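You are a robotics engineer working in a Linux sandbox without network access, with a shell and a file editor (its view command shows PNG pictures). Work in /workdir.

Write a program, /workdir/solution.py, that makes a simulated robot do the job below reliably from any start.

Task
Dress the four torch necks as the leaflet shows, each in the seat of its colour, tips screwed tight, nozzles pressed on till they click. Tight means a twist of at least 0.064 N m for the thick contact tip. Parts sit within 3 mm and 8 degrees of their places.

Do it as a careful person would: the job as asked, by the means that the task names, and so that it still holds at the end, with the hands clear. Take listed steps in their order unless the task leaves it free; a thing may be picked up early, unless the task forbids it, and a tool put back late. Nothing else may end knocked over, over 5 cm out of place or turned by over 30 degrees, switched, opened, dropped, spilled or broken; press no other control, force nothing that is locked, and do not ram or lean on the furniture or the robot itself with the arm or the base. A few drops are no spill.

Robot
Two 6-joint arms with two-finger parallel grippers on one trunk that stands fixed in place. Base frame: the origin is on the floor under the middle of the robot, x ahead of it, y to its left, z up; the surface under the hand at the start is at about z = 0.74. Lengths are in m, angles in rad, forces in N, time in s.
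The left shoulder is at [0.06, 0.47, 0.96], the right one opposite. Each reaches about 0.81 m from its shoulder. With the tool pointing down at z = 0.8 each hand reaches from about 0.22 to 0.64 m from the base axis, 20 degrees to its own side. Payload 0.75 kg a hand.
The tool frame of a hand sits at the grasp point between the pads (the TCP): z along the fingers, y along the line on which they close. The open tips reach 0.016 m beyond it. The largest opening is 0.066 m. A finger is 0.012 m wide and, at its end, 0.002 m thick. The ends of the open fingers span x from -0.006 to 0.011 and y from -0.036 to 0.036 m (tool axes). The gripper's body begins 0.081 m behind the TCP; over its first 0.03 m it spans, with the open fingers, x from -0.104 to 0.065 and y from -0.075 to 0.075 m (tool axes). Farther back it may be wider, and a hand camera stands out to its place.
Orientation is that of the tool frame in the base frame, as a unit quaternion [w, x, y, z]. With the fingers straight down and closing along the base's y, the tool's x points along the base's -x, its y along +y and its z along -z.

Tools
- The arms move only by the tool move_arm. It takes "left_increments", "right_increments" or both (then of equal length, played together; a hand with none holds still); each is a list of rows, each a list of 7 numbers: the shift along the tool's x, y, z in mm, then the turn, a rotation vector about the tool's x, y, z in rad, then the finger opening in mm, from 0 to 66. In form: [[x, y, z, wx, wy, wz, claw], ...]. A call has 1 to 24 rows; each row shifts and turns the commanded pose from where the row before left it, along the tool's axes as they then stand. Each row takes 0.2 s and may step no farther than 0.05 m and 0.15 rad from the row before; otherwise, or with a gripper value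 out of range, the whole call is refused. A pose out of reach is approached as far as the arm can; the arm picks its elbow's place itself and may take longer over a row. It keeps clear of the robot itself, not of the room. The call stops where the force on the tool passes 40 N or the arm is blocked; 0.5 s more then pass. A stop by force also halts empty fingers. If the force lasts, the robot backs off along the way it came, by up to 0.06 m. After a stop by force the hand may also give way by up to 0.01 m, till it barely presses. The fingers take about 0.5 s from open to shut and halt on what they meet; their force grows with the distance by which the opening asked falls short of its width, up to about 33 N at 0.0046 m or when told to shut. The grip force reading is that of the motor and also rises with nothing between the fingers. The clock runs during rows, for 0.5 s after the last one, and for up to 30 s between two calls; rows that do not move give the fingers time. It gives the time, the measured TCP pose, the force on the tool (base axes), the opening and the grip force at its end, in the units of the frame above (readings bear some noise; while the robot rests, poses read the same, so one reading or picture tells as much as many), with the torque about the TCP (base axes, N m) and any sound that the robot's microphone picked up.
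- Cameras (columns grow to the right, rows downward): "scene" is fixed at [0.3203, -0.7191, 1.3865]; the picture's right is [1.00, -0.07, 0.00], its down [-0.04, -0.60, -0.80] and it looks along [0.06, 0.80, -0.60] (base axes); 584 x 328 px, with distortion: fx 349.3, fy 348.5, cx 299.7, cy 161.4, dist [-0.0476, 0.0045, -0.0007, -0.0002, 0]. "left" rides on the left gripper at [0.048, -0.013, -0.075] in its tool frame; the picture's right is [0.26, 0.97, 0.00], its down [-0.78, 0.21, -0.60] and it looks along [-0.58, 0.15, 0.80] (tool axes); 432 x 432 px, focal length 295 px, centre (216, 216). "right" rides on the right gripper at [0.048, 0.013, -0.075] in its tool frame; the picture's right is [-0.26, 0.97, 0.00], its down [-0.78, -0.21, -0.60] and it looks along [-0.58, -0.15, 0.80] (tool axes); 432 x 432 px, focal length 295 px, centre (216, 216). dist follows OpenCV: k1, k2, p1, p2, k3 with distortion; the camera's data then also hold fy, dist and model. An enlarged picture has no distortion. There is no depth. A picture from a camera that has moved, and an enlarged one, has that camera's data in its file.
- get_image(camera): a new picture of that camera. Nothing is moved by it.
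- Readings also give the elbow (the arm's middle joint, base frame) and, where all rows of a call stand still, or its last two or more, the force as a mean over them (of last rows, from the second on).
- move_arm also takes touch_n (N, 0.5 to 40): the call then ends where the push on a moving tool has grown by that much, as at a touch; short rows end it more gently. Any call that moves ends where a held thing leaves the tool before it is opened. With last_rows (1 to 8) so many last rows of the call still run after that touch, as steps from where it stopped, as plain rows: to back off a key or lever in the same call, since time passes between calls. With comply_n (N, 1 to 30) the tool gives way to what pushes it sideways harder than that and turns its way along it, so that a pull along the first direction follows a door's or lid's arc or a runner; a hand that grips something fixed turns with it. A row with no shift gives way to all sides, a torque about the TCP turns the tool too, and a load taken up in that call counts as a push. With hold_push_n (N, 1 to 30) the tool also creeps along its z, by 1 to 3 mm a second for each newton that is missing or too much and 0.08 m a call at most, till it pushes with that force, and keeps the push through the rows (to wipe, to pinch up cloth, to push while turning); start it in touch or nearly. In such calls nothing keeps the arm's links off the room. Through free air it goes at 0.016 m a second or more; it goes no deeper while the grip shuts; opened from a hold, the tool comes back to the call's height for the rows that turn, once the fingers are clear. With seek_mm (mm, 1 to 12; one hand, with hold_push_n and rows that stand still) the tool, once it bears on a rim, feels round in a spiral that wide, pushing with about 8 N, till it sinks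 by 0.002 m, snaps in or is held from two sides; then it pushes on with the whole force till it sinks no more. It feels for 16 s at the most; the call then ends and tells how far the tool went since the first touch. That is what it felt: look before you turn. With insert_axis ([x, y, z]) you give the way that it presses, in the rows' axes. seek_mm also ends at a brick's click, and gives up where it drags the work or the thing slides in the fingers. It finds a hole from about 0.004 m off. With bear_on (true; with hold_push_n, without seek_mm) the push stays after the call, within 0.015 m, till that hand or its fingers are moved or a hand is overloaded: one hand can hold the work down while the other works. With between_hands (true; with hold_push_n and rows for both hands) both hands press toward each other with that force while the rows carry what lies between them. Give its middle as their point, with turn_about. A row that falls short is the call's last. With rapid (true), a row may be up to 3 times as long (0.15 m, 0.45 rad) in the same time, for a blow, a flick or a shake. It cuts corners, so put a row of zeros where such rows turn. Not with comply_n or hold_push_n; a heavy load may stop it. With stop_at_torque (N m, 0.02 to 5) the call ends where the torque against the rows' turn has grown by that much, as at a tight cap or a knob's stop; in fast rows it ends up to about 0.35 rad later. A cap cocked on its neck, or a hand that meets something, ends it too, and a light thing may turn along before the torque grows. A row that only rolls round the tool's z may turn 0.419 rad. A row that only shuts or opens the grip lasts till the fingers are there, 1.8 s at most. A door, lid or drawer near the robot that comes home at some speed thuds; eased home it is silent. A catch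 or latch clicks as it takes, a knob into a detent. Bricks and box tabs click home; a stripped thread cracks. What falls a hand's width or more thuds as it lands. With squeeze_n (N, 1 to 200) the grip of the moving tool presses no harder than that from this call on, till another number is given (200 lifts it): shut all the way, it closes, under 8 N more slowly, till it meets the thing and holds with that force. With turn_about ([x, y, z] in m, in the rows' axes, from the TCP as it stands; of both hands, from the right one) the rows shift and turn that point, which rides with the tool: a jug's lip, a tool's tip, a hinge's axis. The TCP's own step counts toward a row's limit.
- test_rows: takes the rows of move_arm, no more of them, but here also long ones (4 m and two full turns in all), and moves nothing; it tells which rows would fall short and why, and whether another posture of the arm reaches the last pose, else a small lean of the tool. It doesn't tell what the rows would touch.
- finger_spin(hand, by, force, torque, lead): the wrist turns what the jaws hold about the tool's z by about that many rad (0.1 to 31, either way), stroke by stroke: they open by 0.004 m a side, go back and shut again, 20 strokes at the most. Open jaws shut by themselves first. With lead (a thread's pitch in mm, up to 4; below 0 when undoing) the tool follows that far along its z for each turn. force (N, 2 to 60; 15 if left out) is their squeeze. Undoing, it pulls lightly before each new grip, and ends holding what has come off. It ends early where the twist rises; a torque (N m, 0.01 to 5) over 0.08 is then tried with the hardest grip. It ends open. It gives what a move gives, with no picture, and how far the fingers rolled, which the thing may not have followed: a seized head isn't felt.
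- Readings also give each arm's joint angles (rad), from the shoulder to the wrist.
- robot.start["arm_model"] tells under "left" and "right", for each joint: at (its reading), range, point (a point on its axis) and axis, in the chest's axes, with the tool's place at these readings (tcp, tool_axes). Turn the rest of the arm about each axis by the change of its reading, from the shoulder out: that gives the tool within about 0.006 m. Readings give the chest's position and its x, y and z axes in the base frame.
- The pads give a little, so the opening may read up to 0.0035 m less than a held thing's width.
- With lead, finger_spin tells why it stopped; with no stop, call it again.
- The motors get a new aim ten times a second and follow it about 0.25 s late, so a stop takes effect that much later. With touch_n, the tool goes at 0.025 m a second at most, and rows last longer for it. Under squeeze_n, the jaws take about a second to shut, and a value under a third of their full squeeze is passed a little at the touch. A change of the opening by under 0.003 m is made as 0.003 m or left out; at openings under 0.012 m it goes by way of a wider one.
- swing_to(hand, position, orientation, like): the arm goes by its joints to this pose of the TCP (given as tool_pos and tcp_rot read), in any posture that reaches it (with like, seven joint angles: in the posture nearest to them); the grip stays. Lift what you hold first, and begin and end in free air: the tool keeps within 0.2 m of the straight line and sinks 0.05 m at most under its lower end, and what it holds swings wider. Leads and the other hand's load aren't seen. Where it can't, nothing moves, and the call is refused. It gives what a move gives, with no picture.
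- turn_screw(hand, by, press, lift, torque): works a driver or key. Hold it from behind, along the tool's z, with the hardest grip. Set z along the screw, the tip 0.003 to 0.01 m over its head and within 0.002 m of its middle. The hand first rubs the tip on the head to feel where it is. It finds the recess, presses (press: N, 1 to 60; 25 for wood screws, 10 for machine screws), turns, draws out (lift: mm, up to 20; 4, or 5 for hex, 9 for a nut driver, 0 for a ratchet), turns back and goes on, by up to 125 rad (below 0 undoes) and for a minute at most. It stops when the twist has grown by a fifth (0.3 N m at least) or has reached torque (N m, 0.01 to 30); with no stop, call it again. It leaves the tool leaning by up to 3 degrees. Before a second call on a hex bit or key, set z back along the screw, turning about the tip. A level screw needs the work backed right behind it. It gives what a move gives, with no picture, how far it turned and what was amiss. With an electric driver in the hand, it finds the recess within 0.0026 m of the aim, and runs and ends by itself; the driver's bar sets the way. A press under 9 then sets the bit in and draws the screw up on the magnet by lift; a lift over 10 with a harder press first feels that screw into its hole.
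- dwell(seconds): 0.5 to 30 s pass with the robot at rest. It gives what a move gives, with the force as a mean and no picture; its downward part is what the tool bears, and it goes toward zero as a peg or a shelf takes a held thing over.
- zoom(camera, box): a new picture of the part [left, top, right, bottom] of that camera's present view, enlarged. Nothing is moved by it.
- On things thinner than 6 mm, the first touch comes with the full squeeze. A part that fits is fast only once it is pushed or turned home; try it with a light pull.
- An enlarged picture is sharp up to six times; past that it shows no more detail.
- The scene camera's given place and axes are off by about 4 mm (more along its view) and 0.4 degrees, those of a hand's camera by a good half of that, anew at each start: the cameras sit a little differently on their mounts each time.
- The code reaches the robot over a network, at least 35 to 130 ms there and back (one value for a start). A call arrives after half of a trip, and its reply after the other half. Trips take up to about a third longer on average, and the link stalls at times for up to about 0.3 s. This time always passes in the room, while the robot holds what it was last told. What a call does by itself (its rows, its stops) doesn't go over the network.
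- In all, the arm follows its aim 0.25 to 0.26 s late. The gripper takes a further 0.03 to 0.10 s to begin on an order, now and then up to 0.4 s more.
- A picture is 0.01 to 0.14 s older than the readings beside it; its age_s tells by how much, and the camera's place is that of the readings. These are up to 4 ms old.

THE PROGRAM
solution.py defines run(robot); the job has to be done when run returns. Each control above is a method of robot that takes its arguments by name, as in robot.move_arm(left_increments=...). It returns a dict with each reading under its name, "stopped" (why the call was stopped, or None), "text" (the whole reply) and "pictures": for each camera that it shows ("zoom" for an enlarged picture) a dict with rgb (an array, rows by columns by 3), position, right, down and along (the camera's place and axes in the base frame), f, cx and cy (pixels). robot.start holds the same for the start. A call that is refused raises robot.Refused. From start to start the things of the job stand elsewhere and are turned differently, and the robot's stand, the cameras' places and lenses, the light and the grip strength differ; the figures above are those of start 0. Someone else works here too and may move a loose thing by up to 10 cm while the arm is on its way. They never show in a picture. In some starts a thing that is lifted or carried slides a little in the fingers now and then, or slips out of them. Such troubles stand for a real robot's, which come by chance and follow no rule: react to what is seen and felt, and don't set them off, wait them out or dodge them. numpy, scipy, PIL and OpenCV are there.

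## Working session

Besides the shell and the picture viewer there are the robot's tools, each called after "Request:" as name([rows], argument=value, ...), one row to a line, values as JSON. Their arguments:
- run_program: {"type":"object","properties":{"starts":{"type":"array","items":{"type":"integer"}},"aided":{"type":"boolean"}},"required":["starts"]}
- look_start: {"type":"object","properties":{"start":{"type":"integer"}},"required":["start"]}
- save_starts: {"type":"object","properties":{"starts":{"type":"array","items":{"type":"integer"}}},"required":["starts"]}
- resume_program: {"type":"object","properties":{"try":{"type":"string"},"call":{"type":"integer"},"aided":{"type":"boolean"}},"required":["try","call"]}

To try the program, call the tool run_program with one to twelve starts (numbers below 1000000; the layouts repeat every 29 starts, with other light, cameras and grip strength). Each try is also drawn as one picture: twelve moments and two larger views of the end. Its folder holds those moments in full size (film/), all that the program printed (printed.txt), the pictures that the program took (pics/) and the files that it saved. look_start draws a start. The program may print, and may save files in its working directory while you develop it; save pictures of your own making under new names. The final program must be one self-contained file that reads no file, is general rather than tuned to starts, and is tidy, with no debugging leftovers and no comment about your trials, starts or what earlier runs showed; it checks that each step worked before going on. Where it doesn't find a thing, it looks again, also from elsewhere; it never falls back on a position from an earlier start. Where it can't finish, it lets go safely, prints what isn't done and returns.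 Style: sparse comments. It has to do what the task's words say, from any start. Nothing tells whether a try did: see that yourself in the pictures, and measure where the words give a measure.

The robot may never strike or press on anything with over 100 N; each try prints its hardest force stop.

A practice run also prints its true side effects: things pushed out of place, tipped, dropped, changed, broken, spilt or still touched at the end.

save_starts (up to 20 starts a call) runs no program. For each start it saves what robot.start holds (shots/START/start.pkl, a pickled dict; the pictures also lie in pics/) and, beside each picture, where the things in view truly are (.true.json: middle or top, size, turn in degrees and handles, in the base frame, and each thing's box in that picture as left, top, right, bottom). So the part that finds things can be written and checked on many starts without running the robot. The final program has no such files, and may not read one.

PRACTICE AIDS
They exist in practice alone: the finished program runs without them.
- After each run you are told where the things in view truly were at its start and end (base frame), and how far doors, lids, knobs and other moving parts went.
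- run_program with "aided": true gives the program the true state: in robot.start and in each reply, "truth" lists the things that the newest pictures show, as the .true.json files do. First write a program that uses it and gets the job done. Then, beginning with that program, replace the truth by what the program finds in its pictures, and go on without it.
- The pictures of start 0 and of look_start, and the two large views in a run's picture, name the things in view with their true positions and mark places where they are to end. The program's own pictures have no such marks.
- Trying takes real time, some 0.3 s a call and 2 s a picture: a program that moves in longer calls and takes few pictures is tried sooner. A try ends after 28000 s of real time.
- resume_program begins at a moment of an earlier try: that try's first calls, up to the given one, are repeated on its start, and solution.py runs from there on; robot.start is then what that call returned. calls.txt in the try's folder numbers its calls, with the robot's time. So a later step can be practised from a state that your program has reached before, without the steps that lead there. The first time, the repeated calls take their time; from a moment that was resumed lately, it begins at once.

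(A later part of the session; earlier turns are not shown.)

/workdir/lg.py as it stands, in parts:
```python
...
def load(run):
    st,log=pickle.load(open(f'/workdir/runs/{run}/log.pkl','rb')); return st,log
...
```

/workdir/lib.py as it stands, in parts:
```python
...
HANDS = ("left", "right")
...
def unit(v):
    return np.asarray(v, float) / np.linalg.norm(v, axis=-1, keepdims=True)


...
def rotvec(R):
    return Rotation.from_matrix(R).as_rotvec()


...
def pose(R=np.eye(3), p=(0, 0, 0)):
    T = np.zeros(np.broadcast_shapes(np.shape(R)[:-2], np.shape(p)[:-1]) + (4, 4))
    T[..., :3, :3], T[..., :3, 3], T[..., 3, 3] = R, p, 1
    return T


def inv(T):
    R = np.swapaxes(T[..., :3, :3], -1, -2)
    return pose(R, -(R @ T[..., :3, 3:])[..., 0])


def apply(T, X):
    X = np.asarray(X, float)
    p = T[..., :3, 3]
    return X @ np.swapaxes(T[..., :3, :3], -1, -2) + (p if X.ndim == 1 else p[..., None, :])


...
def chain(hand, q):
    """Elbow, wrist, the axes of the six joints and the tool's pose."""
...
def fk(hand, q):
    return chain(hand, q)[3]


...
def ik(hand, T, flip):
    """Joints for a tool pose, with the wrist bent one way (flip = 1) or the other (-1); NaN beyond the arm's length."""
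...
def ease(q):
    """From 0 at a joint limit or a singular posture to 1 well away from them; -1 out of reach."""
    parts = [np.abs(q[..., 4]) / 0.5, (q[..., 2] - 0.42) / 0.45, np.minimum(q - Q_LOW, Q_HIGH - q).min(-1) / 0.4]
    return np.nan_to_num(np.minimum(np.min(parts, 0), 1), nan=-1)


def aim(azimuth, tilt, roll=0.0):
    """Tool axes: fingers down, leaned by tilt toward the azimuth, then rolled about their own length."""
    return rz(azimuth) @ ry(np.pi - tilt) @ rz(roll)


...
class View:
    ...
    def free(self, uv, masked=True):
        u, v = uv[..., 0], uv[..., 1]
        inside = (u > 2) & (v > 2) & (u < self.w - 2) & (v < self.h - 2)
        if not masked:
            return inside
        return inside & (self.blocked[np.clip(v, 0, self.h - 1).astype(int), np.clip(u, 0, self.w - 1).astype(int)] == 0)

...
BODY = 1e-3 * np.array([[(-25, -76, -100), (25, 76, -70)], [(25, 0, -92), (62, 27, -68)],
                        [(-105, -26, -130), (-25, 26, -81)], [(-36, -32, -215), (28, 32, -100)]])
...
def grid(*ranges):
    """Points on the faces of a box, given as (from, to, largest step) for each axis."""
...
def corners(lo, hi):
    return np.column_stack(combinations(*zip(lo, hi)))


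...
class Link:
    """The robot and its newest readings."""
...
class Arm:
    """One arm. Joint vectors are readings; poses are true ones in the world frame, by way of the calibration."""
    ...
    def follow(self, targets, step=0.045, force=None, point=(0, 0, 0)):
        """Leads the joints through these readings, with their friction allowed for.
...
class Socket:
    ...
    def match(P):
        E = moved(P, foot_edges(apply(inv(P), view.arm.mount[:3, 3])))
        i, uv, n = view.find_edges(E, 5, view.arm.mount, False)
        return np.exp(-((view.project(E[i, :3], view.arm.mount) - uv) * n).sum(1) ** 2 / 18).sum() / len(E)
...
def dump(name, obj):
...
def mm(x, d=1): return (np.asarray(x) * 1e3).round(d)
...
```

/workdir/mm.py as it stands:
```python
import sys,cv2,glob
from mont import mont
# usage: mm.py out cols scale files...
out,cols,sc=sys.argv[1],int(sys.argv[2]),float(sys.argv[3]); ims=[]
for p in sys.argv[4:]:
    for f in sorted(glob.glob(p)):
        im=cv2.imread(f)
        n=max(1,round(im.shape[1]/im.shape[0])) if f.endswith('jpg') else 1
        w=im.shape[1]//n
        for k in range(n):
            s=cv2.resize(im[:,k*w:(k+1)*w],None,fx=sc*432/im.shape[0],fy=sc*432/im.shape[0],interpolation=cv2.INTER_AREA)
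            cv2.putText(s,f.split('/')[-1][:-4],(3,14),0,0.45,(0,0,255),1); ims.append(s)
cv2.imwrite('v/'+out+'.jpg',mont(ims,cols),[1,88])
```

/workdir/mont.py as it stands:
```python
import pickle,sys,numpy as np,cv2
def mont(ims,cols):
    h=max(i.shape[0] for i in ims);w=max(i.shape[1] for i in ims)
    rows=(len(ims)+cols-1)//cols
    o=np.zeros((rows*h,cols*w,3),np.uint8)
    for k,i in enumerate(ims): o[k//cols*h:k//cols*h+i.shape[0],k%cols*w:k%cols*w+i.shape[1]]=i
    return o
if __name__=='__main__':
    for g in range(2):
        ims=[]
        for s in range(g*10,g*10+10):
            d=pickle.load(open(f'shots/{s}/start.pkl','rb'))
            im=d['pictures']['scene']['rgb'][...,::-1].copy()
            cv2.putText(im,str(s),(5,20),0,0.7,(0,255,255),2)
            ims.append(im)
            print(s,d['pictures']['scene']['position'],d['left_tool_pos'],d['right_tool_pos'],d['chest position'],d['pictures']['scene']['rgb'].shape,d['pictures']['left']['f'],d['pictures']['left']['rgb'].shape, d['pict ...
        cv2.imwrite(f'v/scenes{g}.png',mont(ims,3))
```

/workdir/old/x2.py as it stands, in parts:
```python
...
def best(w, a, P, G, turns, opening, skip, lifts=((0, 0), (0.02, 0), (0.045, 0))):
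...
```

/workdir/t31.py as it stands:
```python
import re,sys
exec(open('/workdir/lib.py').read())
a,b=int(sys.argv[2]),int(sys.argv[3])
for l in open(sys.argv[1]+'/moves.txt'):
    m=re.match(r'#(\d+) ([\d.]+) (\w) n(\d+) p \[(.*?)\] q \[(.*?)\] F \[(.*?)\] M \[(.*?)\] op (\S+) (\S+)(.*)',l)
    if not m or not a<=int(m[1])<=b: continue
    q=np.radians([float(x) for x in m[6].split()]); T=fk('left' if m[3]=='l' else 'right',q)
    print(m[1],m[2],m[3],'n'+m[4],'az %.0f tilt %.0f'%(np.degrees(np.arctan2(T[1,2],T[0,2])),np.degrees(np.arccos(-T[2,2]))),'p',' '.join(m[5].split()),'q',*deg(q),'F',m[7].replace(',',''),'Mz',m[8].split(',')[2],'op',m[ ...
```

```bash
cd /workdir && cat > e_deck.py <<'E'

def deck(hand,q):
    T=fk(hand,q); P=np.vstack([corners(*b) for b in BODY])*(1,1 if hand=='right' else -1,1)
    P=apply(T,P); d=np.hypot(np.maximum(P[...,0]-0.13,0),np.maximum(0,P[...,2]-0.79))
    return d.min(-1)
def run(robot):
    link=Link(robot); rng=np.random.default_rng(0); out=[]
    arms=[Arm(link,h) for h in HANDS]
    for arm in arms:
        q=arm.q
        while fk(arm.hand,q)[2,3]<1.03: q[1]-=0.03
        arm.follow([q,arm.rest])
    n=0
    while n<260:
        arm=arms[n%4==0]; arm=arms[1] if n%4 else arms[0]; s=1 if arm.hand=='right' else -1
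        R=aim(rng.uniform(0,6.28),rng.uniform(0,1.3),rng.uniform(0,6.28))
        end=np.array((rng.uniform(0.17,0.3),s*rng.uniform(-0.45,0.15),rng.uniform(0.745,0.77)))
        way=unit((rng.uniform(0,1.5),0,1))
        T=pose(R,end+np.outer(np.arange(22,-1,-1)*0.004,way))
        q=ik(arm.hand,T,1); q2=ik(arm.hand,T,-1)
        if ease(q).min()<0.2 or np.abs(q[:,3]).max()>2.2 or np.ptp(q,axis=0).max()>1: continue
        d=deck(arm.hand,q)
        if d[0]<0.09 or d[-1]>0.045: continue
        poses=np.concatenate([[fk(arm.hand,arm.cmd)],T]); steps=inv(poses[:-1])@poses[1:]
        rows=np.column_stack([1e3*steps[:,:3,3],rotvec(steps[:,:3,:3]),np.full(len(steps),36.)]).tolist()
        try: r=robot.test_rows(**{arm.hand+'_increments':rows}); txt=r['text']
        except robot.Refused as e: txt='REF '+str(e)
        if n<4: print(d.round(3),txt[:600])
        out.append((arm.hand,T,q,txt)); n+=1
    pickle.dump(out,open('deck.pkl','wb'))
E
./mk e_deck.py
```

```text
(no output)
```

Request:
run_program(starts=[0])

```text
start 0: the program ran to its end; ended at 18 s after 262 calls; force stops 0; side effects: none; picture: runs/039_start0/film.png
truly, at the start (base frame, m): white torch neck middle [0.5, 0.265, 0.811], turned -70.0 degrees; insulator ring middle [0.629, 0.141, 0.745], turned 88.0 degrees; gas diffuser middle [0.594, -0.113, 0.749], turned -132.0 degrees; blue torch neck middle [0.36, 0.265, 0.811], turned -125.0 degrees; insulator ring middle [0.316, -0.09, 0.745], turned -31.0 degrees; gas diffuser middle [0.351, 0.038, 0.749], turned -39.0 degrees; red torch neck middle [0.57, 0.265, 0.811], turned -30.0 degrees; insulator ring middle [0.355, -0.016, 0.745], turned -119.0 degrees; gas diffuser middle [0.455, 0.087, 0.749], turned -87.0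 degrees; green torch neck middle [0.43, 0.265, 0.811], turned -90.0 degrees; insulator ring middle [0.408, 0.147, 0.745], turned -70.0 degrees; gas diffuser middle [0.643, -0.193, 0.749], turned 53.0 degrees; thick contact tip middle [0.647, -0.102, 0.746], turned -142.0 degrees; wide gas nozzle middle [0.537, -0.258, 0.754], turned -117.0 degrees; thick contact tip middle [0.291, -0.023, 0.746], turned -13.0 degrees; wide gas nozzle middle [0.338, -0.29, 0.754], turned 27.0 degrees
truly, at the end (base frame, m): white torch neck middle [0.5, 0.265, 0.811], turned -70.0 degrees; insulator ring middle [0.629, 0.141, 0.745], turned 88.0 degrees; gas diffuser middle [0.594, -0.113, 0.749], turned -132.0 degrees; blue torch neck middle [0.36, 0.265, 0.811], turned -125.0 degrees; insulator ring middle [0.316, -0.09, 0.745], turned -31.0 degrees; red torch neck middle [0.57, 0.265, 0.811], turned -30.0 degrees; green torch neck middle [0.43, 0.265, 0.811], turned -90.0 degrees; insulator ring middle [0.408, 0.147, 0.745], turned -70.0 degrees; gas diffuser middle [0.643, -0.193, 0.749], turned 53.0 degrees; thick contact tip middle [0.647, -0.102, 0.746], turned -142.0 degrees; wide gas nozzle middle [0.537, -0.258, 0.754], turned -117.0 degrees; wide gas nozzle middle [0.338, -0.29, 0.754], turned 27.0 degrees; thick contact tip middle [0.504, 0.194, 0.746], turned -148.0 degrees; wide gas nozzle middle [0.427, -0.247, 0.754], turned -103.0 degrees; thick contact tip middle [0.342, -0.154, 0.746], turned 17.0 degrees; wide gas nozzle middle [0.599, 0.046, 0.754], turned 139.0 degrees
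[0.123 0.119 0.115 0.111 0.107 0.104 0.1   0.096 0.092 0.089 0.085 0.081 0.078 0.074 0.071 0.067 0.064 0.061 0.057 0.054 0.051 0.048 0.044] left hand would fall short: row 9, 10, 11, 12, 13, 14, 15, 16, 17, 18, 19, 20, 21, 22, 23 (row 9: the arm would meet the robot's body; short by 0.005 m and 0.0 rad; no clear posture reaches the last pose from here)
[0.108 0.104 0.1   0.096 0.092 0.088 0.084 0.08  0.076 0.072 0.068 0.064 0.06  0.056 0.052 0.048 0.044 0.04  0.036 0.032 0.028 0.024 0.02 ] right hand would fall short: row 1, 2, 3, 4, 5, 6, 7, 8, 9, 10, 11, 12, 13, 14, 15, 16, 17, 18, 19, 20, 21, 22, 23 (row 1: joint 6 at its end (1 is at the shoulder); short by 0.126 m and 1.082 rad; no clear posture reaches the last pose from here; it does with the tool turned by [-0.052, 0.454, -0.262] rad about the base axes)
[0.123 0.119 0.115 0.112 0.108 0.104 0.101 0.097 0.094 0.091 0.087 0.084 0.081 0.077 0.073 0.069 0.065 0.062 0.058 0.054 0.05  0.046 0.042] right hand would fall short: row 23 (row 23: the arm would meet the robot's body; short by 0.005 m and 0.0 rad; no clear posture reaches the last pose from here; it does with the tool turned by [0.192, 0.087, 0.14] rad about the base axes)
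[0.118 0.114 0.11  0.106 0.102 0.099 0.095 0.091 0.087 0.083 0.079 0.075 0.071 0.067 0.064 0.06  0.056 0.052 0.049 0.045 0.041 0.038 0.034] right hand would fall short: row 12, 13, 14, 15, 16, 17, 18, 19, 20, 21, 22, 23 (row 12: the arm would meet the robot's body; short by 0.007 m and 0.0 rad; no clear posture reaches the last pose from here)
```

```bash
cd /workdir && cat > t60.py <<'E'
import re,pickle
exec(open('/workdir/lib.py').read())
D=pickle.load(open('runs/039_start0/deck.pkl','rb'))
B=[];free=[]
for hand,T,q,txt in D:
    m=re.search(r'\(row (\d+): (.*?); short by ([\d.]+)',txt)
    if not m: free.append((hand,T[-1],q[-1])); continue
    k=int(m[1])
    if 'body' in m[2] and k>2:
        i=k-2; sh=float(m[3]); f=max(i-sh/0.004,0); j=int(f); 
        B.append((hand,T[j]+(f-j)*(T[j+1]-T[j]),q[j]))
print(len(B),len(free))
pickle.dump((B,free),open('deckB.pkl','wb'))
C=np.vstack([corners(*b) for b in BODY])
for hand,T,q in B[:60]:
    P=apply(T,C*(1,1 if hand=='right' else -1,1)); d=np.hypot(np.maximum(P[...,0]-0.13,0),np.maximum(0,P[...,2]-0.79)); k=d.argmin()
    print(hand[0],'%.0f'%(d.min()*1e3),k,mm(P[k],0),'tcp',mm(T[:3,3],0),'wrist',mm(chain(hand,q)[1],0))
E
python t60.py
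```

```text
189 11
l 101 3 [168.  29. 883.] tcp [216. -38. 816.] wrist [ 263.   14. 1006.]
r 51 16 [ 176. -509.  812.] tcp [ 302. -407.  764.] wrist [ 258. -535.  912.]
r 86 7 [ 153. -342.  873.] tcp [ 239. -345.  810.] wrist [ 222. -331. 1010.]
r 65 7 [165. -41. 845.] tcp [240. -81. 780.] wrist [238. -53. 978.]
r 59 3 [ 162. -255.  840.] tcp [ 235. -313.  789.] wrist [ 250. -188.  946.]
r 62 19 [177. -93. 830.] tcp [ 288. -159.  791.] wrist [277. -17. 930.]
r 42 17 [ 165. -259.  813.] tcp [ 196. -377.  755.] wrist [ 324. -245.  835.]
l 93 15 [161.  73. 878.] tcp [227.  50. 813.] wrist [ 221.   53. 1014.]
r 47 5 [ 171. -302.  814.] tcp [ 241. -358.  757.] wrist [ 256. -179.  845.]
l 59 5 [171. 190. 833.] tcp [241. 151. 764.] wrist [239. 154. 964.]
r 62 3 [ 173. -238.  834.] tcp [ 248. -191.  774.] wrist [ 261. -284.  951.]
r 83 7 [151.  23. 870.] tcp [237.  42. 811.] wrist [ 216.   19. 1010.]
r 97 7 [150. -85. 885.] tcp [229. -73. 815.] wrist [ 230.  -73. 1016.]
l 40 17 [146. 340. 827.] tcp [229. 426. 764.] wrist [276. 301. 915.]
r 62 5 [162. -95. 843.] tcp [247. -64. 787.] wrist [207. -54. 983.]
l 83 15 [169. 140. 863.] tcp [218.  76. 810.] wrist [254. 177. 978.]
r 57 5 [164. -72. 835.] tcp [ 238. -100.  765.] wrist [253. -49. 958.]
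r 45 19 [161.  86. 823.] tcp [284.  67. 770.] wrist [199. -39. 918.]
l 64 5 [160. 110. 846.] tcp [251. 115. 792.] wrist [216. 111. 989.]
r 87 3 [150. -64. 875.] tcp [236. -52. 813.] wrist [ 217.  -52. 1014.]
l 39 19 [125.  33. 829.] tcp [240.  59. 764.] wrist [211.  67. 962.]
r 82 13 [ 169. -283.  862.] tcp [ 225. -311.  795.] wrist [ 224. -310.  995.]
r 80 3 [160.  91. 864.] tcp [238.  85. 792.] wrist [245.  86. 993.]
r 52 12 [173. -59. 820.] tcp [266. -87. 767.] wrist [186. -33. 944.]
l 57 7 [172. 250. 829.] tcp [238. 293. 757.] wrist [271. 229. 945.]
r 94 3 [ 179. -137.  871.] tcp [ 224. -207.  805.] wrist [ 274. -149.  991.]
r 52 4 [172.  28. 821.] tcp [297.  17. 791.] wrist [176.  57. 946.]
r 64 7 [162.  71. 845.] tcp [243.  43. 783.] wrist [230.  64. 983.]
r 50 15 [ 155. -274.  834.] tcp [ 203. -346.  792.] wrist [ 240. -222.  945.]
l 60 7 [173. -97. 833.] tcp [269. -88. 788.] wrist [208. -53. 976.]
r 58 7 [ 172. -271.  830.] tcp [ 250. -245.  762.] wrist [ 256. -323.  946.]
r 83 3 [165.   6. 866.] tcp [221.  58. 792.] wrist [234.  59. 992.]
r 83 3 [ 149. -227.  871.] tcp [ 237. -199.  818.] wrist [ 195. -197. 1014.]
l 106 7 [182. 195. 882.] tcp [218. 112. 826.] wrist [ 262.  175. 1011.]
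r 49 14 [172. -84. 817.] tcp [277. -84. 773.] wrist [ 173. -112.  941.]
r 64 3 [167.  48. 843.] tcp [232. -18. 791.] wrist [254.  79. 965.]
l 68 15 [182. 118. 834.] tcp [222.  46. 785.] wrist [280. 161. 940.]
r 38 19 [ 168. -330.  787.] tcp [ 240. -444.  781.] wrist [ 296. -273.  870.]
r 55 7 [ 173. -274.  824.] tcp [ 261. -298.  770.] wrist [ 227. -287.  968.]
l 65 13 [181. 385. 831.] tcp [203. 302. 799.] wrist [291. 449. 903.]
r 57 7 [ 165. -385.  836.] tcp [ 241. -400.  764.] wrist [ 246. -410.  965.]
r 43 17 [  97. -236.  833.] tcp [ 214. -278.  782.] wrist [ 177. -234.  973.]
r 62 19 [157.   7. 845.] tcp [244. -77. 784.] wrist [231. -41. 982.]
l 60 3 [165. 192. 838.] tcp [245. 161. 776.] wrist [228. 164. 977.]
r 53 7 [ 175. -111.  818.] tcp [ 261. -161.  781.] wrist [238. -38. 938.]
r 50 13 [ 157. -157.  832.] tcp [ 217. -116.  776.] wrist [ 222. -214.  952.]
r 88 17 [ 198. -561.  846.] tcp [ 237. -433.  831.] wrist [ 241. -541. 1001.]
r 118 17 [ 124. -138.  908.] tcp [ 181. -245.  849.] wrist [ 192. -195. 1042.]
r 50 13 [ 142. -311.  839.] tcp [ 200. -281.  774.] wrist [ 211. -363.  956.]
r 50 14 [ 180. -145.  794.] tcp [ 294. -153.  791.] wrist [ 135. -172.  910.]
l 60 7 [158. 171. 843.] tcp [256. 187. 807.] wrist [176. 213. 989.]
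r 48 13 [173. -11. 810.] tcp [233. -72. 775.] wrist [218.  43. 938.]
r 84 17 [ 109. -172.  874.] tcp [ 210. -236.  810.] wrist [ 190. -211. 1008.]
l 70 7 [164. -36. 851.] tcp [238. -50. 776.] wrist [252. -49. 977.]
r 55 19 [177. -51. 818.] tcp [308. -55. 782.] wrist [ 229. -125.  953.]
r 60 7 [167. -49. 838.] tcp [263. -50. 793.] wrist [207. -18. 983.]
r 41 4 [167.  34. 807.] tcp [281.  82. 774.] wrist [171.  39. 936.]
r 82 5 [160.  13. 866.] tcp [226.  73. 808.] wrist [249. -11. 989.]
r 102 3 [132.  59. 892.] tcp [192. 133. 844.] wrist [ 139.  111. 1036.]
l 48 12 [178. -25. 794.] tcp [284. -14. 763.] wrist [158. -57. 912.]
```

```bash
cd /workdir && cat > t61.py <<'E'
import re,pickle
exec(open('/workdir/lib.py').read())
from scipy.optimize import least_squares
B,free=pickle.load(open('deckB.pkl','rb'))
T=np.array([b[1] for b in B]); s=np.array([1 if b[0]=='right' else -1 for b in B])
import matplotlib; matplotlib.use('Agg'); import matplotlib.pyplot as plt
fig,ax=plt.subplots(2,4,figsize=(18,9))
for a,p in zip(ax[0],[(0,0,0),(0,0,-0.05),(0,0,-0.09),(0,0,-0.14)]):
    P=apply(T,p); a.scatter(P[:,0],P[:,2],c=P[:,1]*s,s=12,cmap='jet'); a.set_title(str(p)); a.set_aspect('equal'); a.grid()
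for a,p in zip(ax[1],[(0,0,0),(0,0,-0.05),(0,0,-0.09),(0,0,-0.14)]):
    P=apply(T,p); a.scatter(P[:,0],P[:,1]*s,c=P[:,2],s=12,cmap='jet'); a.set_title(str(p)); a.grid()
plt.tight_layout(); plt.savefig('v/a.png',dpi=70)
E
python t61.py
```

```text
Traceback (most recent call last):
  File "/workdir/t61.py", line 6, in <module>
    import matplotlib; matplotlib.use('Agg'); import matplotlib.pyplot as plt
    ^^^^^^^^^^^^^^^^^
ModuleNotFoundError: No module named 'matplotlib'
```

View /workdir/v/a.png

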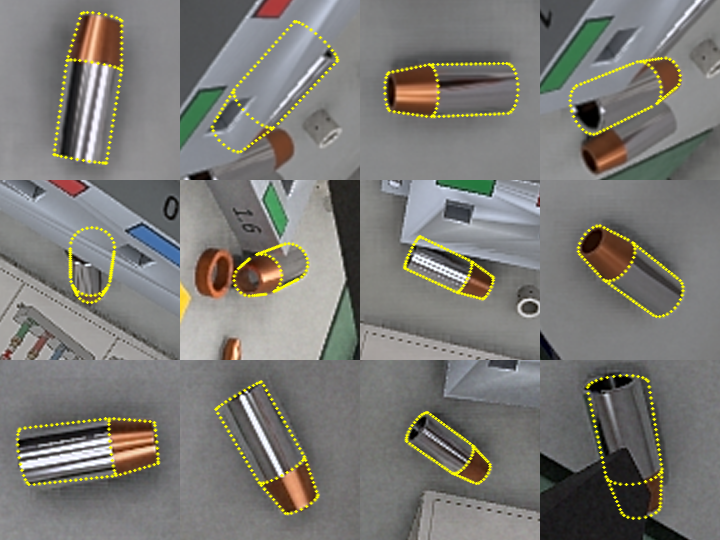

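```bash
cd /workdir && cat > t61.py <<'E'
import re,pickle
exec(open('/workdir/lib.py').read())
B,free=pickle.load(open('deckB.pkl','rb'))
T=np.array([b[1] for b in B]); s=np.array([1 if b[0]=='right' else -1 for b in B])
def sc(x,y,c,xr,yr,title):
    im=np.full((400,330,3),255,'u1')
    f=lambda a,b:(int((a-xr[0])/(xr[1]-xr[0])*330),int(400-(b-yr[0])/(yr[1]-yr[0])*400))
    for a in np.arange(xr[0],xr[1],0.05): cv2.line(im,f(a,yr[0]),f(a,yr[1]),(220,220,220)); cv2.putText(im,'%.2f'%a,f(a,yr[0]+0.003),0,0.35,0)
    st=0.05 if yr[1]-yr[0]<0.5 else 0.1
    for b in np.arange(yr[0],yr[1],st): cv2.line(im,f(xr[0],b),f(xr[1],b),(220,220,220)); cv2.putText(im,'%.2f'%b,f(xr[0],b),0,0.35,0)
    col=cv2.applyColorMap(((c-c.min())/np.ptp(c)*255).astype('u1')[:,None],cv2.COLORMAP_JET)[:,0]
    for a,b,k in zip(x,y,col): cv2.circle(im,f(a,b),3,k.tolist(),-1)
    cv2.putText(im,title,(60,15),0,0.5,0); return im
ps=[(0,0,0),(0,0,-0.05),(0,0,-0.09),(0,0,-0.14)]
r1=[sc(P[:,0],P[:,2],P[:,1]*s,(0.1,0.35),(0.7,1.0),str(p)) for p in ps for P in [apply(T,p)]]
r2=[sc(P[:,0],P[:,1]*s,P[:,2],(0.1,0.35),(-0.6,0.2),str(p)) for p in ps for P in [apply(T,p)]]
cv2.imwrite('v/a.png',np.vstack([np.hstack(r1),np.hstack(r2)]))
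E
python t61.py
```

```text
(no output)
```

View /workdir/v/a.png

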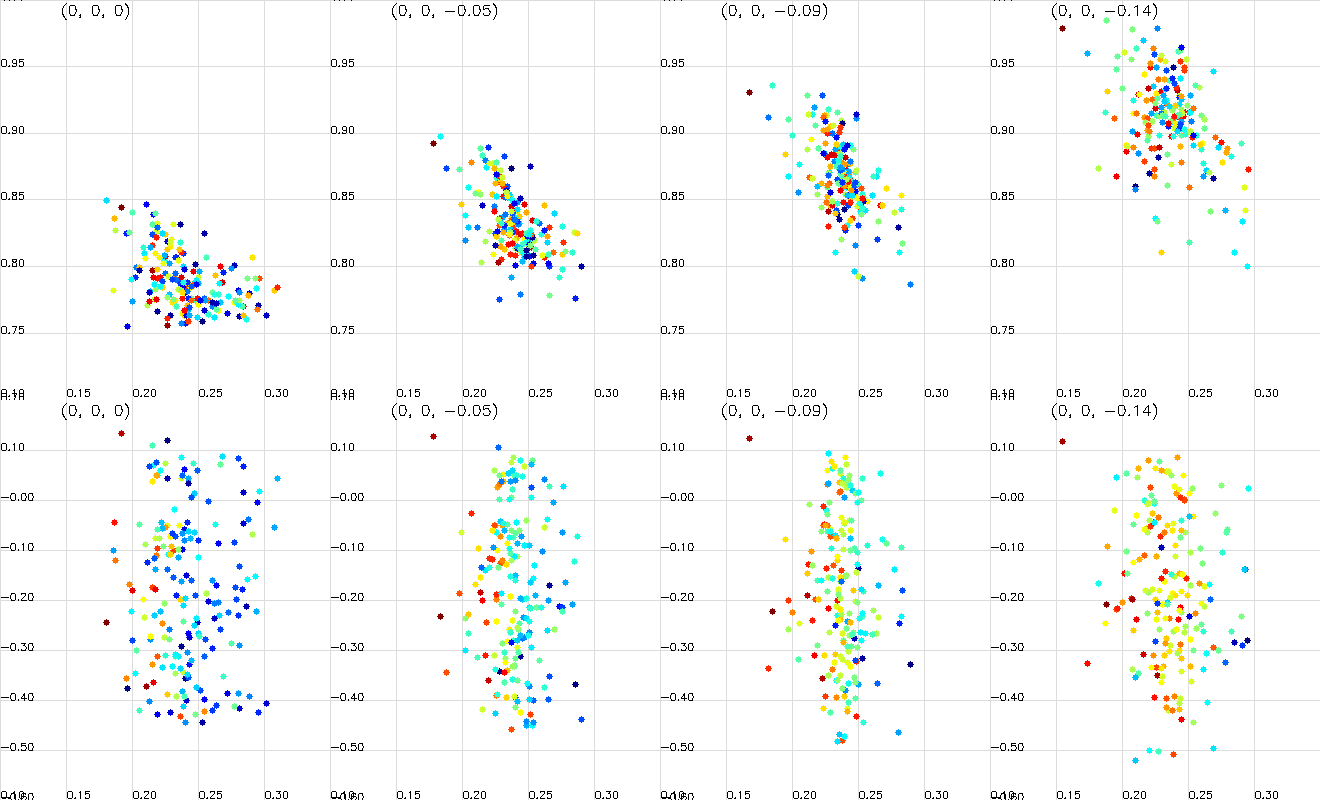

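```bash
cd /workdir && cat > t62.py <<'E'
import re,pickle
exec(open('/workdir/lib.py').read())
from scipy.optimize import least_squares
B,free=pickle.load(open('deckB.pkl','rb'))
T=np.array([b[1] for b in B]); s=np.array([1 if b[0]=='right' else -1 for b in B])
def dist(x,T):
    a,b=x[:2]; S=x[2:].reshape(-1,4); P=apply(T,S[:,:3])
    return np.hypot(np.maximum(P[...,0]-a,0),np.maximum(P[...,2]-b,0))-S[:,3]
rng=np.random.default_rng(0); best=[]
for trial in range(40):
    S=np.array([(0,0.04,-0.07,0.06),(0,-0.04,-0.07,0.06),(-0.06,0,-0.1,0.06),(0.02,0,-0.08,0.05),(0,0,0,0.04)])+rng.normal(0,0.015,(5,4))
    x0=np.r_[0.13,0.79+rng.normal(0,0.03),S.ravel()]
    r=least_squares(lambda x:np.r_[dist(x,T).min(1),0.02*(x-x0)],x0,loss='soft_l1',f_scale=0.003)
    best.append((r.cost,r.x))
best.sort(key=lambda b:b[0])
for c,x in best[:3]:
    d=dist(x,T); print(c,mm(x[:2],0)); print(mm(x[2:].reshape(-1,4),0),np.bincount(d.argmin(1)),np.percentile(mm(d.min(1)),[0,5,25,50,75,95,100]))
C=np.vstack([corners(*b) for b in BODY])
P=np.array([apply(t,C*(1,k,1)) for t,k in zip(T,s)])
for a in (0.09,0.11,0.13,0.15):
  for b in (0.79,0.82,0.85,0.88):
    d=np.hypot(np.maximum(P[...,0]-a,0),np.maximum(P[...,2]-b,0)).min(1); print(a,b,np.percentile(mm(d),[0,5,25,50,75,95,100]).round())
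E
python t62.py
```

```text
0.0011280832486773953 [161. 832.]
[[  -1.   34.  -31.   43.]
 [   5.  -66.  -89.   33.]
 [ -91.   -1. -123.   43.]
 [   2.   23.  -89.   68.]
 [  -2.  -28.  -47.   55.]] [40 21 20 61 47] [-14.5   -8.14  -2.2   -0.2    2.8    8.    34.2 ]
0.0012217979499700804 [144. 824.]
[[  -1.   25.  -82.   86.]
 [  -3.  -30.  -41.   69.]
 [ -96.   -1. -124.   56.]
 [   3.  -32.  -90.   78.]
 [   2.   37.  -13.   49.]] [78 36 18 36 21] [-17.9   -8.24  -2.8    0.3    2.2    6.96  35.9 ]
0.001272412527609062 [131. 822.]
[[   2.   44.  -84.   81.]
 [  -2.  -31.  -64.   91.]
 [-102.   -3. -126.   63.]
 [  62.    6.  -94.   48.]
 [   0.   36.  -33.   72.]] [38 69 20 18 44] [-20.1   -7.82  -2.6    0.1    2.4    8.58  36.  ]
0.09 0.79 [ 44.  78.  87.  92. 103. 122. 136.]
0.09 0.82 [ 15.  61.  76.  82.  87. 101. 117.]
0.09 0.85 [  5.  45.  69.  75.  81.  86. 105.]
0.09 0.88 [  0.  39.  63.  72.  79.  86. 102.]
0.11 0.79 [ 42.  59.  70.  76.  90. 112. 127.]
0.11 0.82 [ 13.  47.  58.  63.  70.  87. 100.]
0.11 0.85 [ 0. 32. 50. 56. 62. 68. 85.]
0.11 0.88 [ 0. 19. 44. 52. 59. 66. 82.]
0.13 0.79 [ 38.  44.  55.  61.  82. 105. 122.]
0.13 0.82 [ 9. 30. 41. 45. 55. 77. 93.]
0.13 0.85 [ 0. 16. 32. 38. 44. 56. 67.]
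0.13 0.88 [ 0.  7. 24. 34. 40. 46. 62.]
0.15 0.79 [ 18.  29.  40.  50.  71. 100. 120.]
0.15 0.82 [ 7. 16. 23. 28. 46. 72. 90.]
0.15 0.85 [ 0.  2. 14. 21. 25. 44. 60.]
0.15 0.88 [ 0.  0.  7. 14. 21. 27. 42.]
```

```bash
cd /workdir && cat > t63.py <<'E'
import re,pickle
exec(open('/workdir/lib.py').read())
from scipy.optimize import least_squares
B,free=pickle.load(open('deckB.pkl','rb'))
T=np.array([b[1] for b in B]); s=np.array([1 if b[0]=='right' else -1 for b in B])
def dist(x,T):
    a,b=x[:2]; S=np.array([(0,k*x[2],x[3],x[4]) for k in (-1,1)]+[(0,k*x[5],x[6],x[7]) for k in (-1,1)]+[(x[8],0,x[9],x[10])]); P=apply(T,S[:,:3])
    return np.hypot(np.maximum(P[...,0]-a,0),np.maximum(P[...,2]-b,0))-S[:,3]
x0=np.array([.145,.825,.03,-.085,.082,.033,-.04,.068,-.096,-.124,.056])
x=least_squares(lambda x:np.r_[dist(x,T).min(1),0.02*(x-x0)],x0,loss='soft_l1',f_scale=0.003).x
d=dist(x,T); print(mm(x,0),np.bincount(d.argmin(1)),np.percentile(mm(d.min(1)),[0,5,25,50,75,95,100]))
print('free',np.sort([mm(dist(x,f[1]).min(),0) for f in free]))
for h,q in (('right',[71,48,80,-2,24,0]),('right',[58,32,140,6,-41,-4]),('right',[73,37,101,109,-22,95]),('right',[41,11,154,32,-22,155]),('left',[-58,24,146,20,-39,-8])):
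    print(h,q,mm(dist(x,fk(h,np.radians(q))),0))
for d in sorted(glob.glob('runs/03[678]_*')):
    out=[]
    for l in open(d+'/moves.txt'):
        m=re.match(r'#(\d+) ([\d.]+) (\w) n(\d+) p \[(.*?)\] q \[(.*?)\]',l)
        if not m: continue
        q=np.radians([float(x) for x in m[6].split()]); r=dist(x,fk('left' if m[3]=='l' else 'right',q))
        if r.min()<0.006: out.append('%s:%.0f/%d'%(m[1],r.min()*1e3,r.argmin()))
    print(d,len(out),' '.join(out[:40]))
E
python t63.py
```

```text
[ 146.  823.   27.  -88.   82.   33.  -31.   60.  -94. -123.   56.] [43 47 33 47 19] [-19.    -7.48  -2.7    0.1    2.4    8.94  41.7 ]
free [-15. -11. -10.  -3.  -2.  -1.   2.   3.   5.   6.  12.]
right [71, 48, 80, -2, 24, 0] [ 39. -12.  75.  13.  85.]
right [58, 32, 140, 6, -41, -4] [38. -6. 90. 37. 86.]
right [73, 37, 101, 109, -22, 95] [  1.  35.  41.  84. -33.]
right [41, 11, 154, 32, -22, 155] [ 31.  59.  74. 107. -15.]
left [-58, 24, 146, 20, -39, -8] [-45.   3. -23.  39.  76.]
runs/036_start0 0 
runs/036_start1 2 644:4/1 646:3/1
runs/036_start4 11 51:-11/4 282:-5/0 284:-4/0 285:5/0 286:3/0 548:4/0 549:5/0 550:6/0 552:6/0 1471:4/1 1472:4/1
runs/036_start5 15 50:3/4 354:-6/1 356:-6/1 357:-12/1 358:-11/1 359:-12/1 360:-12/1 361:-11/1 362:-11/1 363:-11/1 364:-11/1 365:-11/1 366:-11/1 520:3/0 521:3/0
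runs/037_start1 0 
runs/037_start12 1 61:-13/2
runs/037_start13 0 
runs/037_start16 0 
runs/037_start3 0 
runs/037_start4 1 51:-12/4
runs/037_start6 0 
runs/037_start7 1 159:0/1
runs/038_start0 27 923:0/4 924:0/4 925:-0/4 945:-3/4 946:-3/4 947:-3/4 948:-3/4 949:-3/4 950:-3/4 951:-3/4 952:-3/4 957:2/4 959:3/4 960:5/4 961:4/4 962:4/4 963:4/4 964:4/4 965:4/4 966:3/4 967:3/4 968:4/4 1858:1/4 1859:1/4 1860:1/4 1861:1/4 1862:1/4
runs/038_start1 0 
runs/038_start12 12 440:-3/1 442:-4/1 443:-4/1 444:-4/1 445:-4/1 446:-4/1 447:-4/1 448:-4/1 449:-4/1 450:-4/1 451:-4/1 452:-4/1
runs/038_start13 0 
runs/038_start16 14 111:2/0 112:2/0 113:2/0 114:2/0 115:2/0 116:2/0 117:2/0 118:2/0 119:2/0 120:2/0 152:6/0 1730:1/1 1731:1/1 1732:2/1
runs/038_start4 12 280:-5/0 282:-5/0 283:4/0 284:1/0 285:2/0 286:0/0 288:6/0 289:6/0 578:3/0 580:4/0 581:5/0 582:6/0
runs/038_start5 40 58:-11/4 351:-4/1 353:-3/1 354:-10/1 355:-10/1 356:-11/1 357:-11/1 358:-11/1 359:-11/1 360:-11/1 361:-11/1 362:-11/1 363:-10/1 409:-6/1 411:-5/1 412:-12/1 413:-11/1 414:-12/1 415:-11/1 416:-11/1 417:-11/1 418:-11/1 419:-11/1 420:-12/1 421:-12/1 422:4/3 533:-9/0 534:-9/0 535:-9/0 536:-10/0 1338:2/1 1340:3/1 1341:4/1 1342:2/1 1343:1/1 1344:1/1 1345:1/1 1346:1/1 1347:1/1 1348:1/1
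runs/038_start7 0 
```

```bash
cd /workdir && python t31.py runs/038_start12 712 726 | cut -c1-170; grep -E '^#(70|71|72|73)[0-9] ' runs/038_start12/notes.txt | cut -c1-170; echo;  python t31.py runs/038_start16 718 732 | cut -c1-170; grep -E '^#(71|72|73)[0-9] ' runs/038_start16/notes.txt | cut -c1-170
```

```text
712 983.8 r n7 az 165 tilt 4 p -102.6 -307.5 800.1 q 26 29 104 4 51 -128 F 4.7 3.4 -3.0 Mz  -0.04 op 0.0389 0.1   
714 985.3 r n2 az 164 tilt 4 p -103. -307.8 799.9 q 26 29 104 4 51 -128 F 3.1 2.4 -3.1 Mz  -0.08 op 0.0266 0.1  : 200 
715 986.5 r n3 az 169 tilt 5 p -102.2 -308.2 769.8 q 26 33 104 4 47 -128 F -4.9 -1.6 1.8 Mz  0.06 op 0.0266 0.2   
716 987.4 r n2 az 163 tilt 4 p -100. -307.3 773.8 q 26 32 104 4 47 -128 F 4.5 2.4 -2.7 Mz  0.07 op 0.0266 0.1   
717 988.4 r n2 az 167 tilt 5 p -102. -308.2 770.9 q 26 33 104 4 47 -128 F 1.7 0.4 2.0 Mz  -0.02 op 0.0266 0.1   
718 989.4 r n2 az 170 tilt 5 p -103.1 -309.1 770.6 q 26 33 104 4 48 -128 F 0.5 1.5 -3.4 Mz  0.03 op 0.0266 0.1   
719 990.4 r n2 az 162 tilt 4 p -99.6 -307.7 762.8 q 26 34 104 4 46 -128 F -4.5 -3.0 9.3 Mz  0.0 op 0.0274 1.4   
720 991.4 r n2 az 162 tilt 4 p -99.5 -307.7 762.7 q 26 34 104 4 46 -128 F -4.3 -3.9 12.9 Mz  -0.03 op 0.0274 2.0   
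721 992.3 r n2 az 168 tilt 4 p -99.4 -307.7 762.5 q 26 34 103 4 46 -128 F -6.0 -3.7 17.2 Mz  -0.16 op 0.0274 1.5   
722 993.3 r n2 az 169 tilt 4 p -99.2 -307.6 762.5 q 26 34 103 4 46 -128 F -8.5 -7.2 23.6 Mz  -0.15 op 0.0274 1.4   
723 994.5 r n2 az 169 tilt 4 p -98.8 -306.9 762.4 q 26 34 103 4 46 -128 F -7.5 -6.7 22.5 Mz  -0.09 op 0.0108 32.4  : 200 
724 995.7 r n3 az 173 tilt 5 p -102.4 -305.7 790.1 q 26 30 103 3 51 -128 F 5.4 2.2 -3.4 Mz  0.03 op 0.0108 33.4   
726 1001.3 r n24 az 43 tilt 99 p -18.4 -111.5 971.7 q 40 33 109 -3 -62 -1 F 1.8 0.7 2.3 Mz  -0.05 op 0.0108 33.1   
#703 970   locate target 0.78/424 [-0.4 -0.2  0.7]
#703 970   confirm diffuser 0.86/342 proud -0.07 home True
#703 970 INSPECT tip [ -99. -309.  746.]
#705 973   table tip 0.95/105 [  0.1  -1.  -45.1]
#705 973   table tip 0.58/105 [  0.8   0.4 -42.1]
#705 973 INSPECT tip [  52. -300.  746.]
#707 976   table tip 0.54/105 [   7.4    1.8 -125.7]
#707 976   table tip 0.92/105 [   7.7   -2.5 -127.8]
#707 976 INSPECT tip [ -22. -159.  746.]
#709 979   table tip 0.82/105 [  -1.9   -1.1 -122. ]
#709 979   table tip 0.59/105 [   2.3   -2.7 -127.1]
#709 979 INSPECT tip [-170. -198.  746.]
#711 981   table tip 0.55/105 [ 0.1 -0.2 22.8]
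#711 981   table tip 0.97/105 [-0.7 -0.4 24.6]
#711 981 TAKE tip [ -99. -310.  746.] right cost 0.0 tilt 5 az 147 op 19 skew 0.0 q [  26   34  104    4   45 -129]
#713 984   table tip 0.84/99 [-0.   0.2 -1.5]
#724 996   width 10.8
#725 996   hand tip 0.86/78 [-2.  -2.8  4.8 -0.6  2.7 -6.9] 
#725 996 PUT tip the green seat right az 40 q [ 40  43 108  -3 -64  -2]
#730 1004   hand tip 0.72/149 [0.1 0.  0.  0.  1.2 0.4] 
#730 1004   locate target 0.82/221 [ 0.3 -0.3  1.1]
#738 1012   sink [ 0.2 -0.7 -2.5] F [-1.3, -1.8, 4.7] op 0.0108
#738 1012   letgo [   0. -108.  877.] err [ 0.5 -1.   7.1] op 0.0108 clicks 0

718 1064.1 l n18 az 48 tilt 9 p -190.8 53.2 790.2 q -63 32 99 11 53 54 F -2.2 4.2 1.1 Mz  0.03 op 0.0386 0.0   
720 1065.7 l n2 az 49 tilt 9 p -190.6 53. 790.6 q -63 32 99 11 53 55 F -2.0 4.0 1.0 Mz  0.04 op 0.0267 0.1  : 200 
721 1066.8 l n3 az 44 tilt 9 p -184.3 46.7 772. q -62 35 98 11 50 53 F -2.6 4.5 1.3 Mz  -0.1 op 0.0267 0.1   
722 1067.8 l n2 az 47 tilt 9 p -185.2 48.6 772.3 q -62 35 98 11 51 53 F -0.6 2.6 0.9 Mz  -0.03 op 0.0267 0.0   
723 1068.7 l n2 az 47 tilt 9 p -184.4 46. 769.7 q -63 36 97 11 51 53 F -1.8 4.4 2.3 Mz  -0.08 op 0.0267 0.0   
724 1069.7 l n2 az 48 tilt 9 p -185.8 48.1 771.4 q -63 35 98 11 51 53 F 3.7 -5.5 -2.9 Mz  -0.03 op 0.0267 0.1   
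725 1070.7 l n2 az 41 tilt 9 p -184.6 49.2 759.9 q -63 36 99 12 48 52 F -2.4 1.0 9.5 Mz  -0.13 op 0.0267 0.0   
726 1071.6 l n2 az 41 tilt 9 p -184.4 49.1 760. q -63 36 99 12 48 52 F -3.8 5.7 6.0 Mz  -0.04 op 0.0262 0.1   
727 1072.6 l n2 az 43 tilt 9 p -184.2 48.8 760.1 q -63 36 98 12 48 52 F -4.8 5.7 9.3 Mz  -0.04 op 0.0259 0.1   
728 1073.5 l n2 az 43 tilt 9 p -184.2 48.8 760. q -63 36 98 12 48 52 F -3.6 3.0 13.0 Mz  -0.02 op 0.0259 0.1   
729 1074.7 l n2 az 42 tilt 9 p -182.3 47.5 759.9 q -62 37 98 12 48 52 F -2.2 1.7 12.1 Mz  -0.06 op 0.0108 32.8  : 200 
730 1075.9 l n3 az 46 tilt 9 p -185. 51.7 789.5 q -62 32 99 11 52 53 F 1.1 -3.3 -2.6 Mz  0.02 op 0.0108 33.6   
732 1081.2 l n23 az -36 tilt 82 p -8.5 114.7 922.4 q -37 19 132 -1 -53 0 F -0.2 0.3 3.1 Mz  -0.03 op 0.0108 32.7   
#714 1051   locate target 0.69/246 [-0.3 -0.5  0.7]
#714 1051   confirm tip 0.69/130 proud 0.08 home False
#715 1053 TAKE tip [-180.   56.  746.] left cost 0.0 tilt 10 az 57 op 19 skew 0.0 q [-62  36  99  12  47  53]
#719 1064   table tip 0.64/99 [-0.6  0.1 23.6]
#730 1076   width 10.8
#731 1076   hand tip 0.31/74 [-0.2  1.9  0.7 -6.  59.1 41. ] 
#731 1076 PUT tip the white seat left az 325 q [-36  23 132   0 -58  -1]
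#735 1082   hand tip 0.35/142 [  -1.1    2.3    4.8   -5.8 -122.2   24.1] 
#735 1082   locate target 0.95/210 [0.2 0.4 0.6]
```

```bash
cd /workdir && ls runs/038_start12/f071[13]* runs/038_start12/f0725* runs/038_start16/f07{19,31,35}*.jpg; python mm.py a 3 1 runs/038_start12/f0713_table*.jpg runs/038_start12/f0725_hand.jpg runs/038_start16/f0719_table*.jpg runs/038_start16/f0731_hand.jpg runs/038_start16/f0735_hand.jpg
```

```text
runs/038_start12/f0711_table55.jpg
runs/038_start12/f0711_table55.pkl
runs/038_start12/f0711_table97.jpg
runs/038_start12/f0711_table97.pkl
runs/038_start12/f0713_table83.jpg
runs/038_start12/f0713_table83.pkl
runs/038_start12/f0725_hand.jpg
runs/038_start12/f0725_hand.pkl
runs/038_start16/f0719_table63.jpg
runs/038_start16/f0731_hand.jpg
runs/038_start16/f0735_hand.jpg
runs/038_start16/f0735_locate.jpg
```

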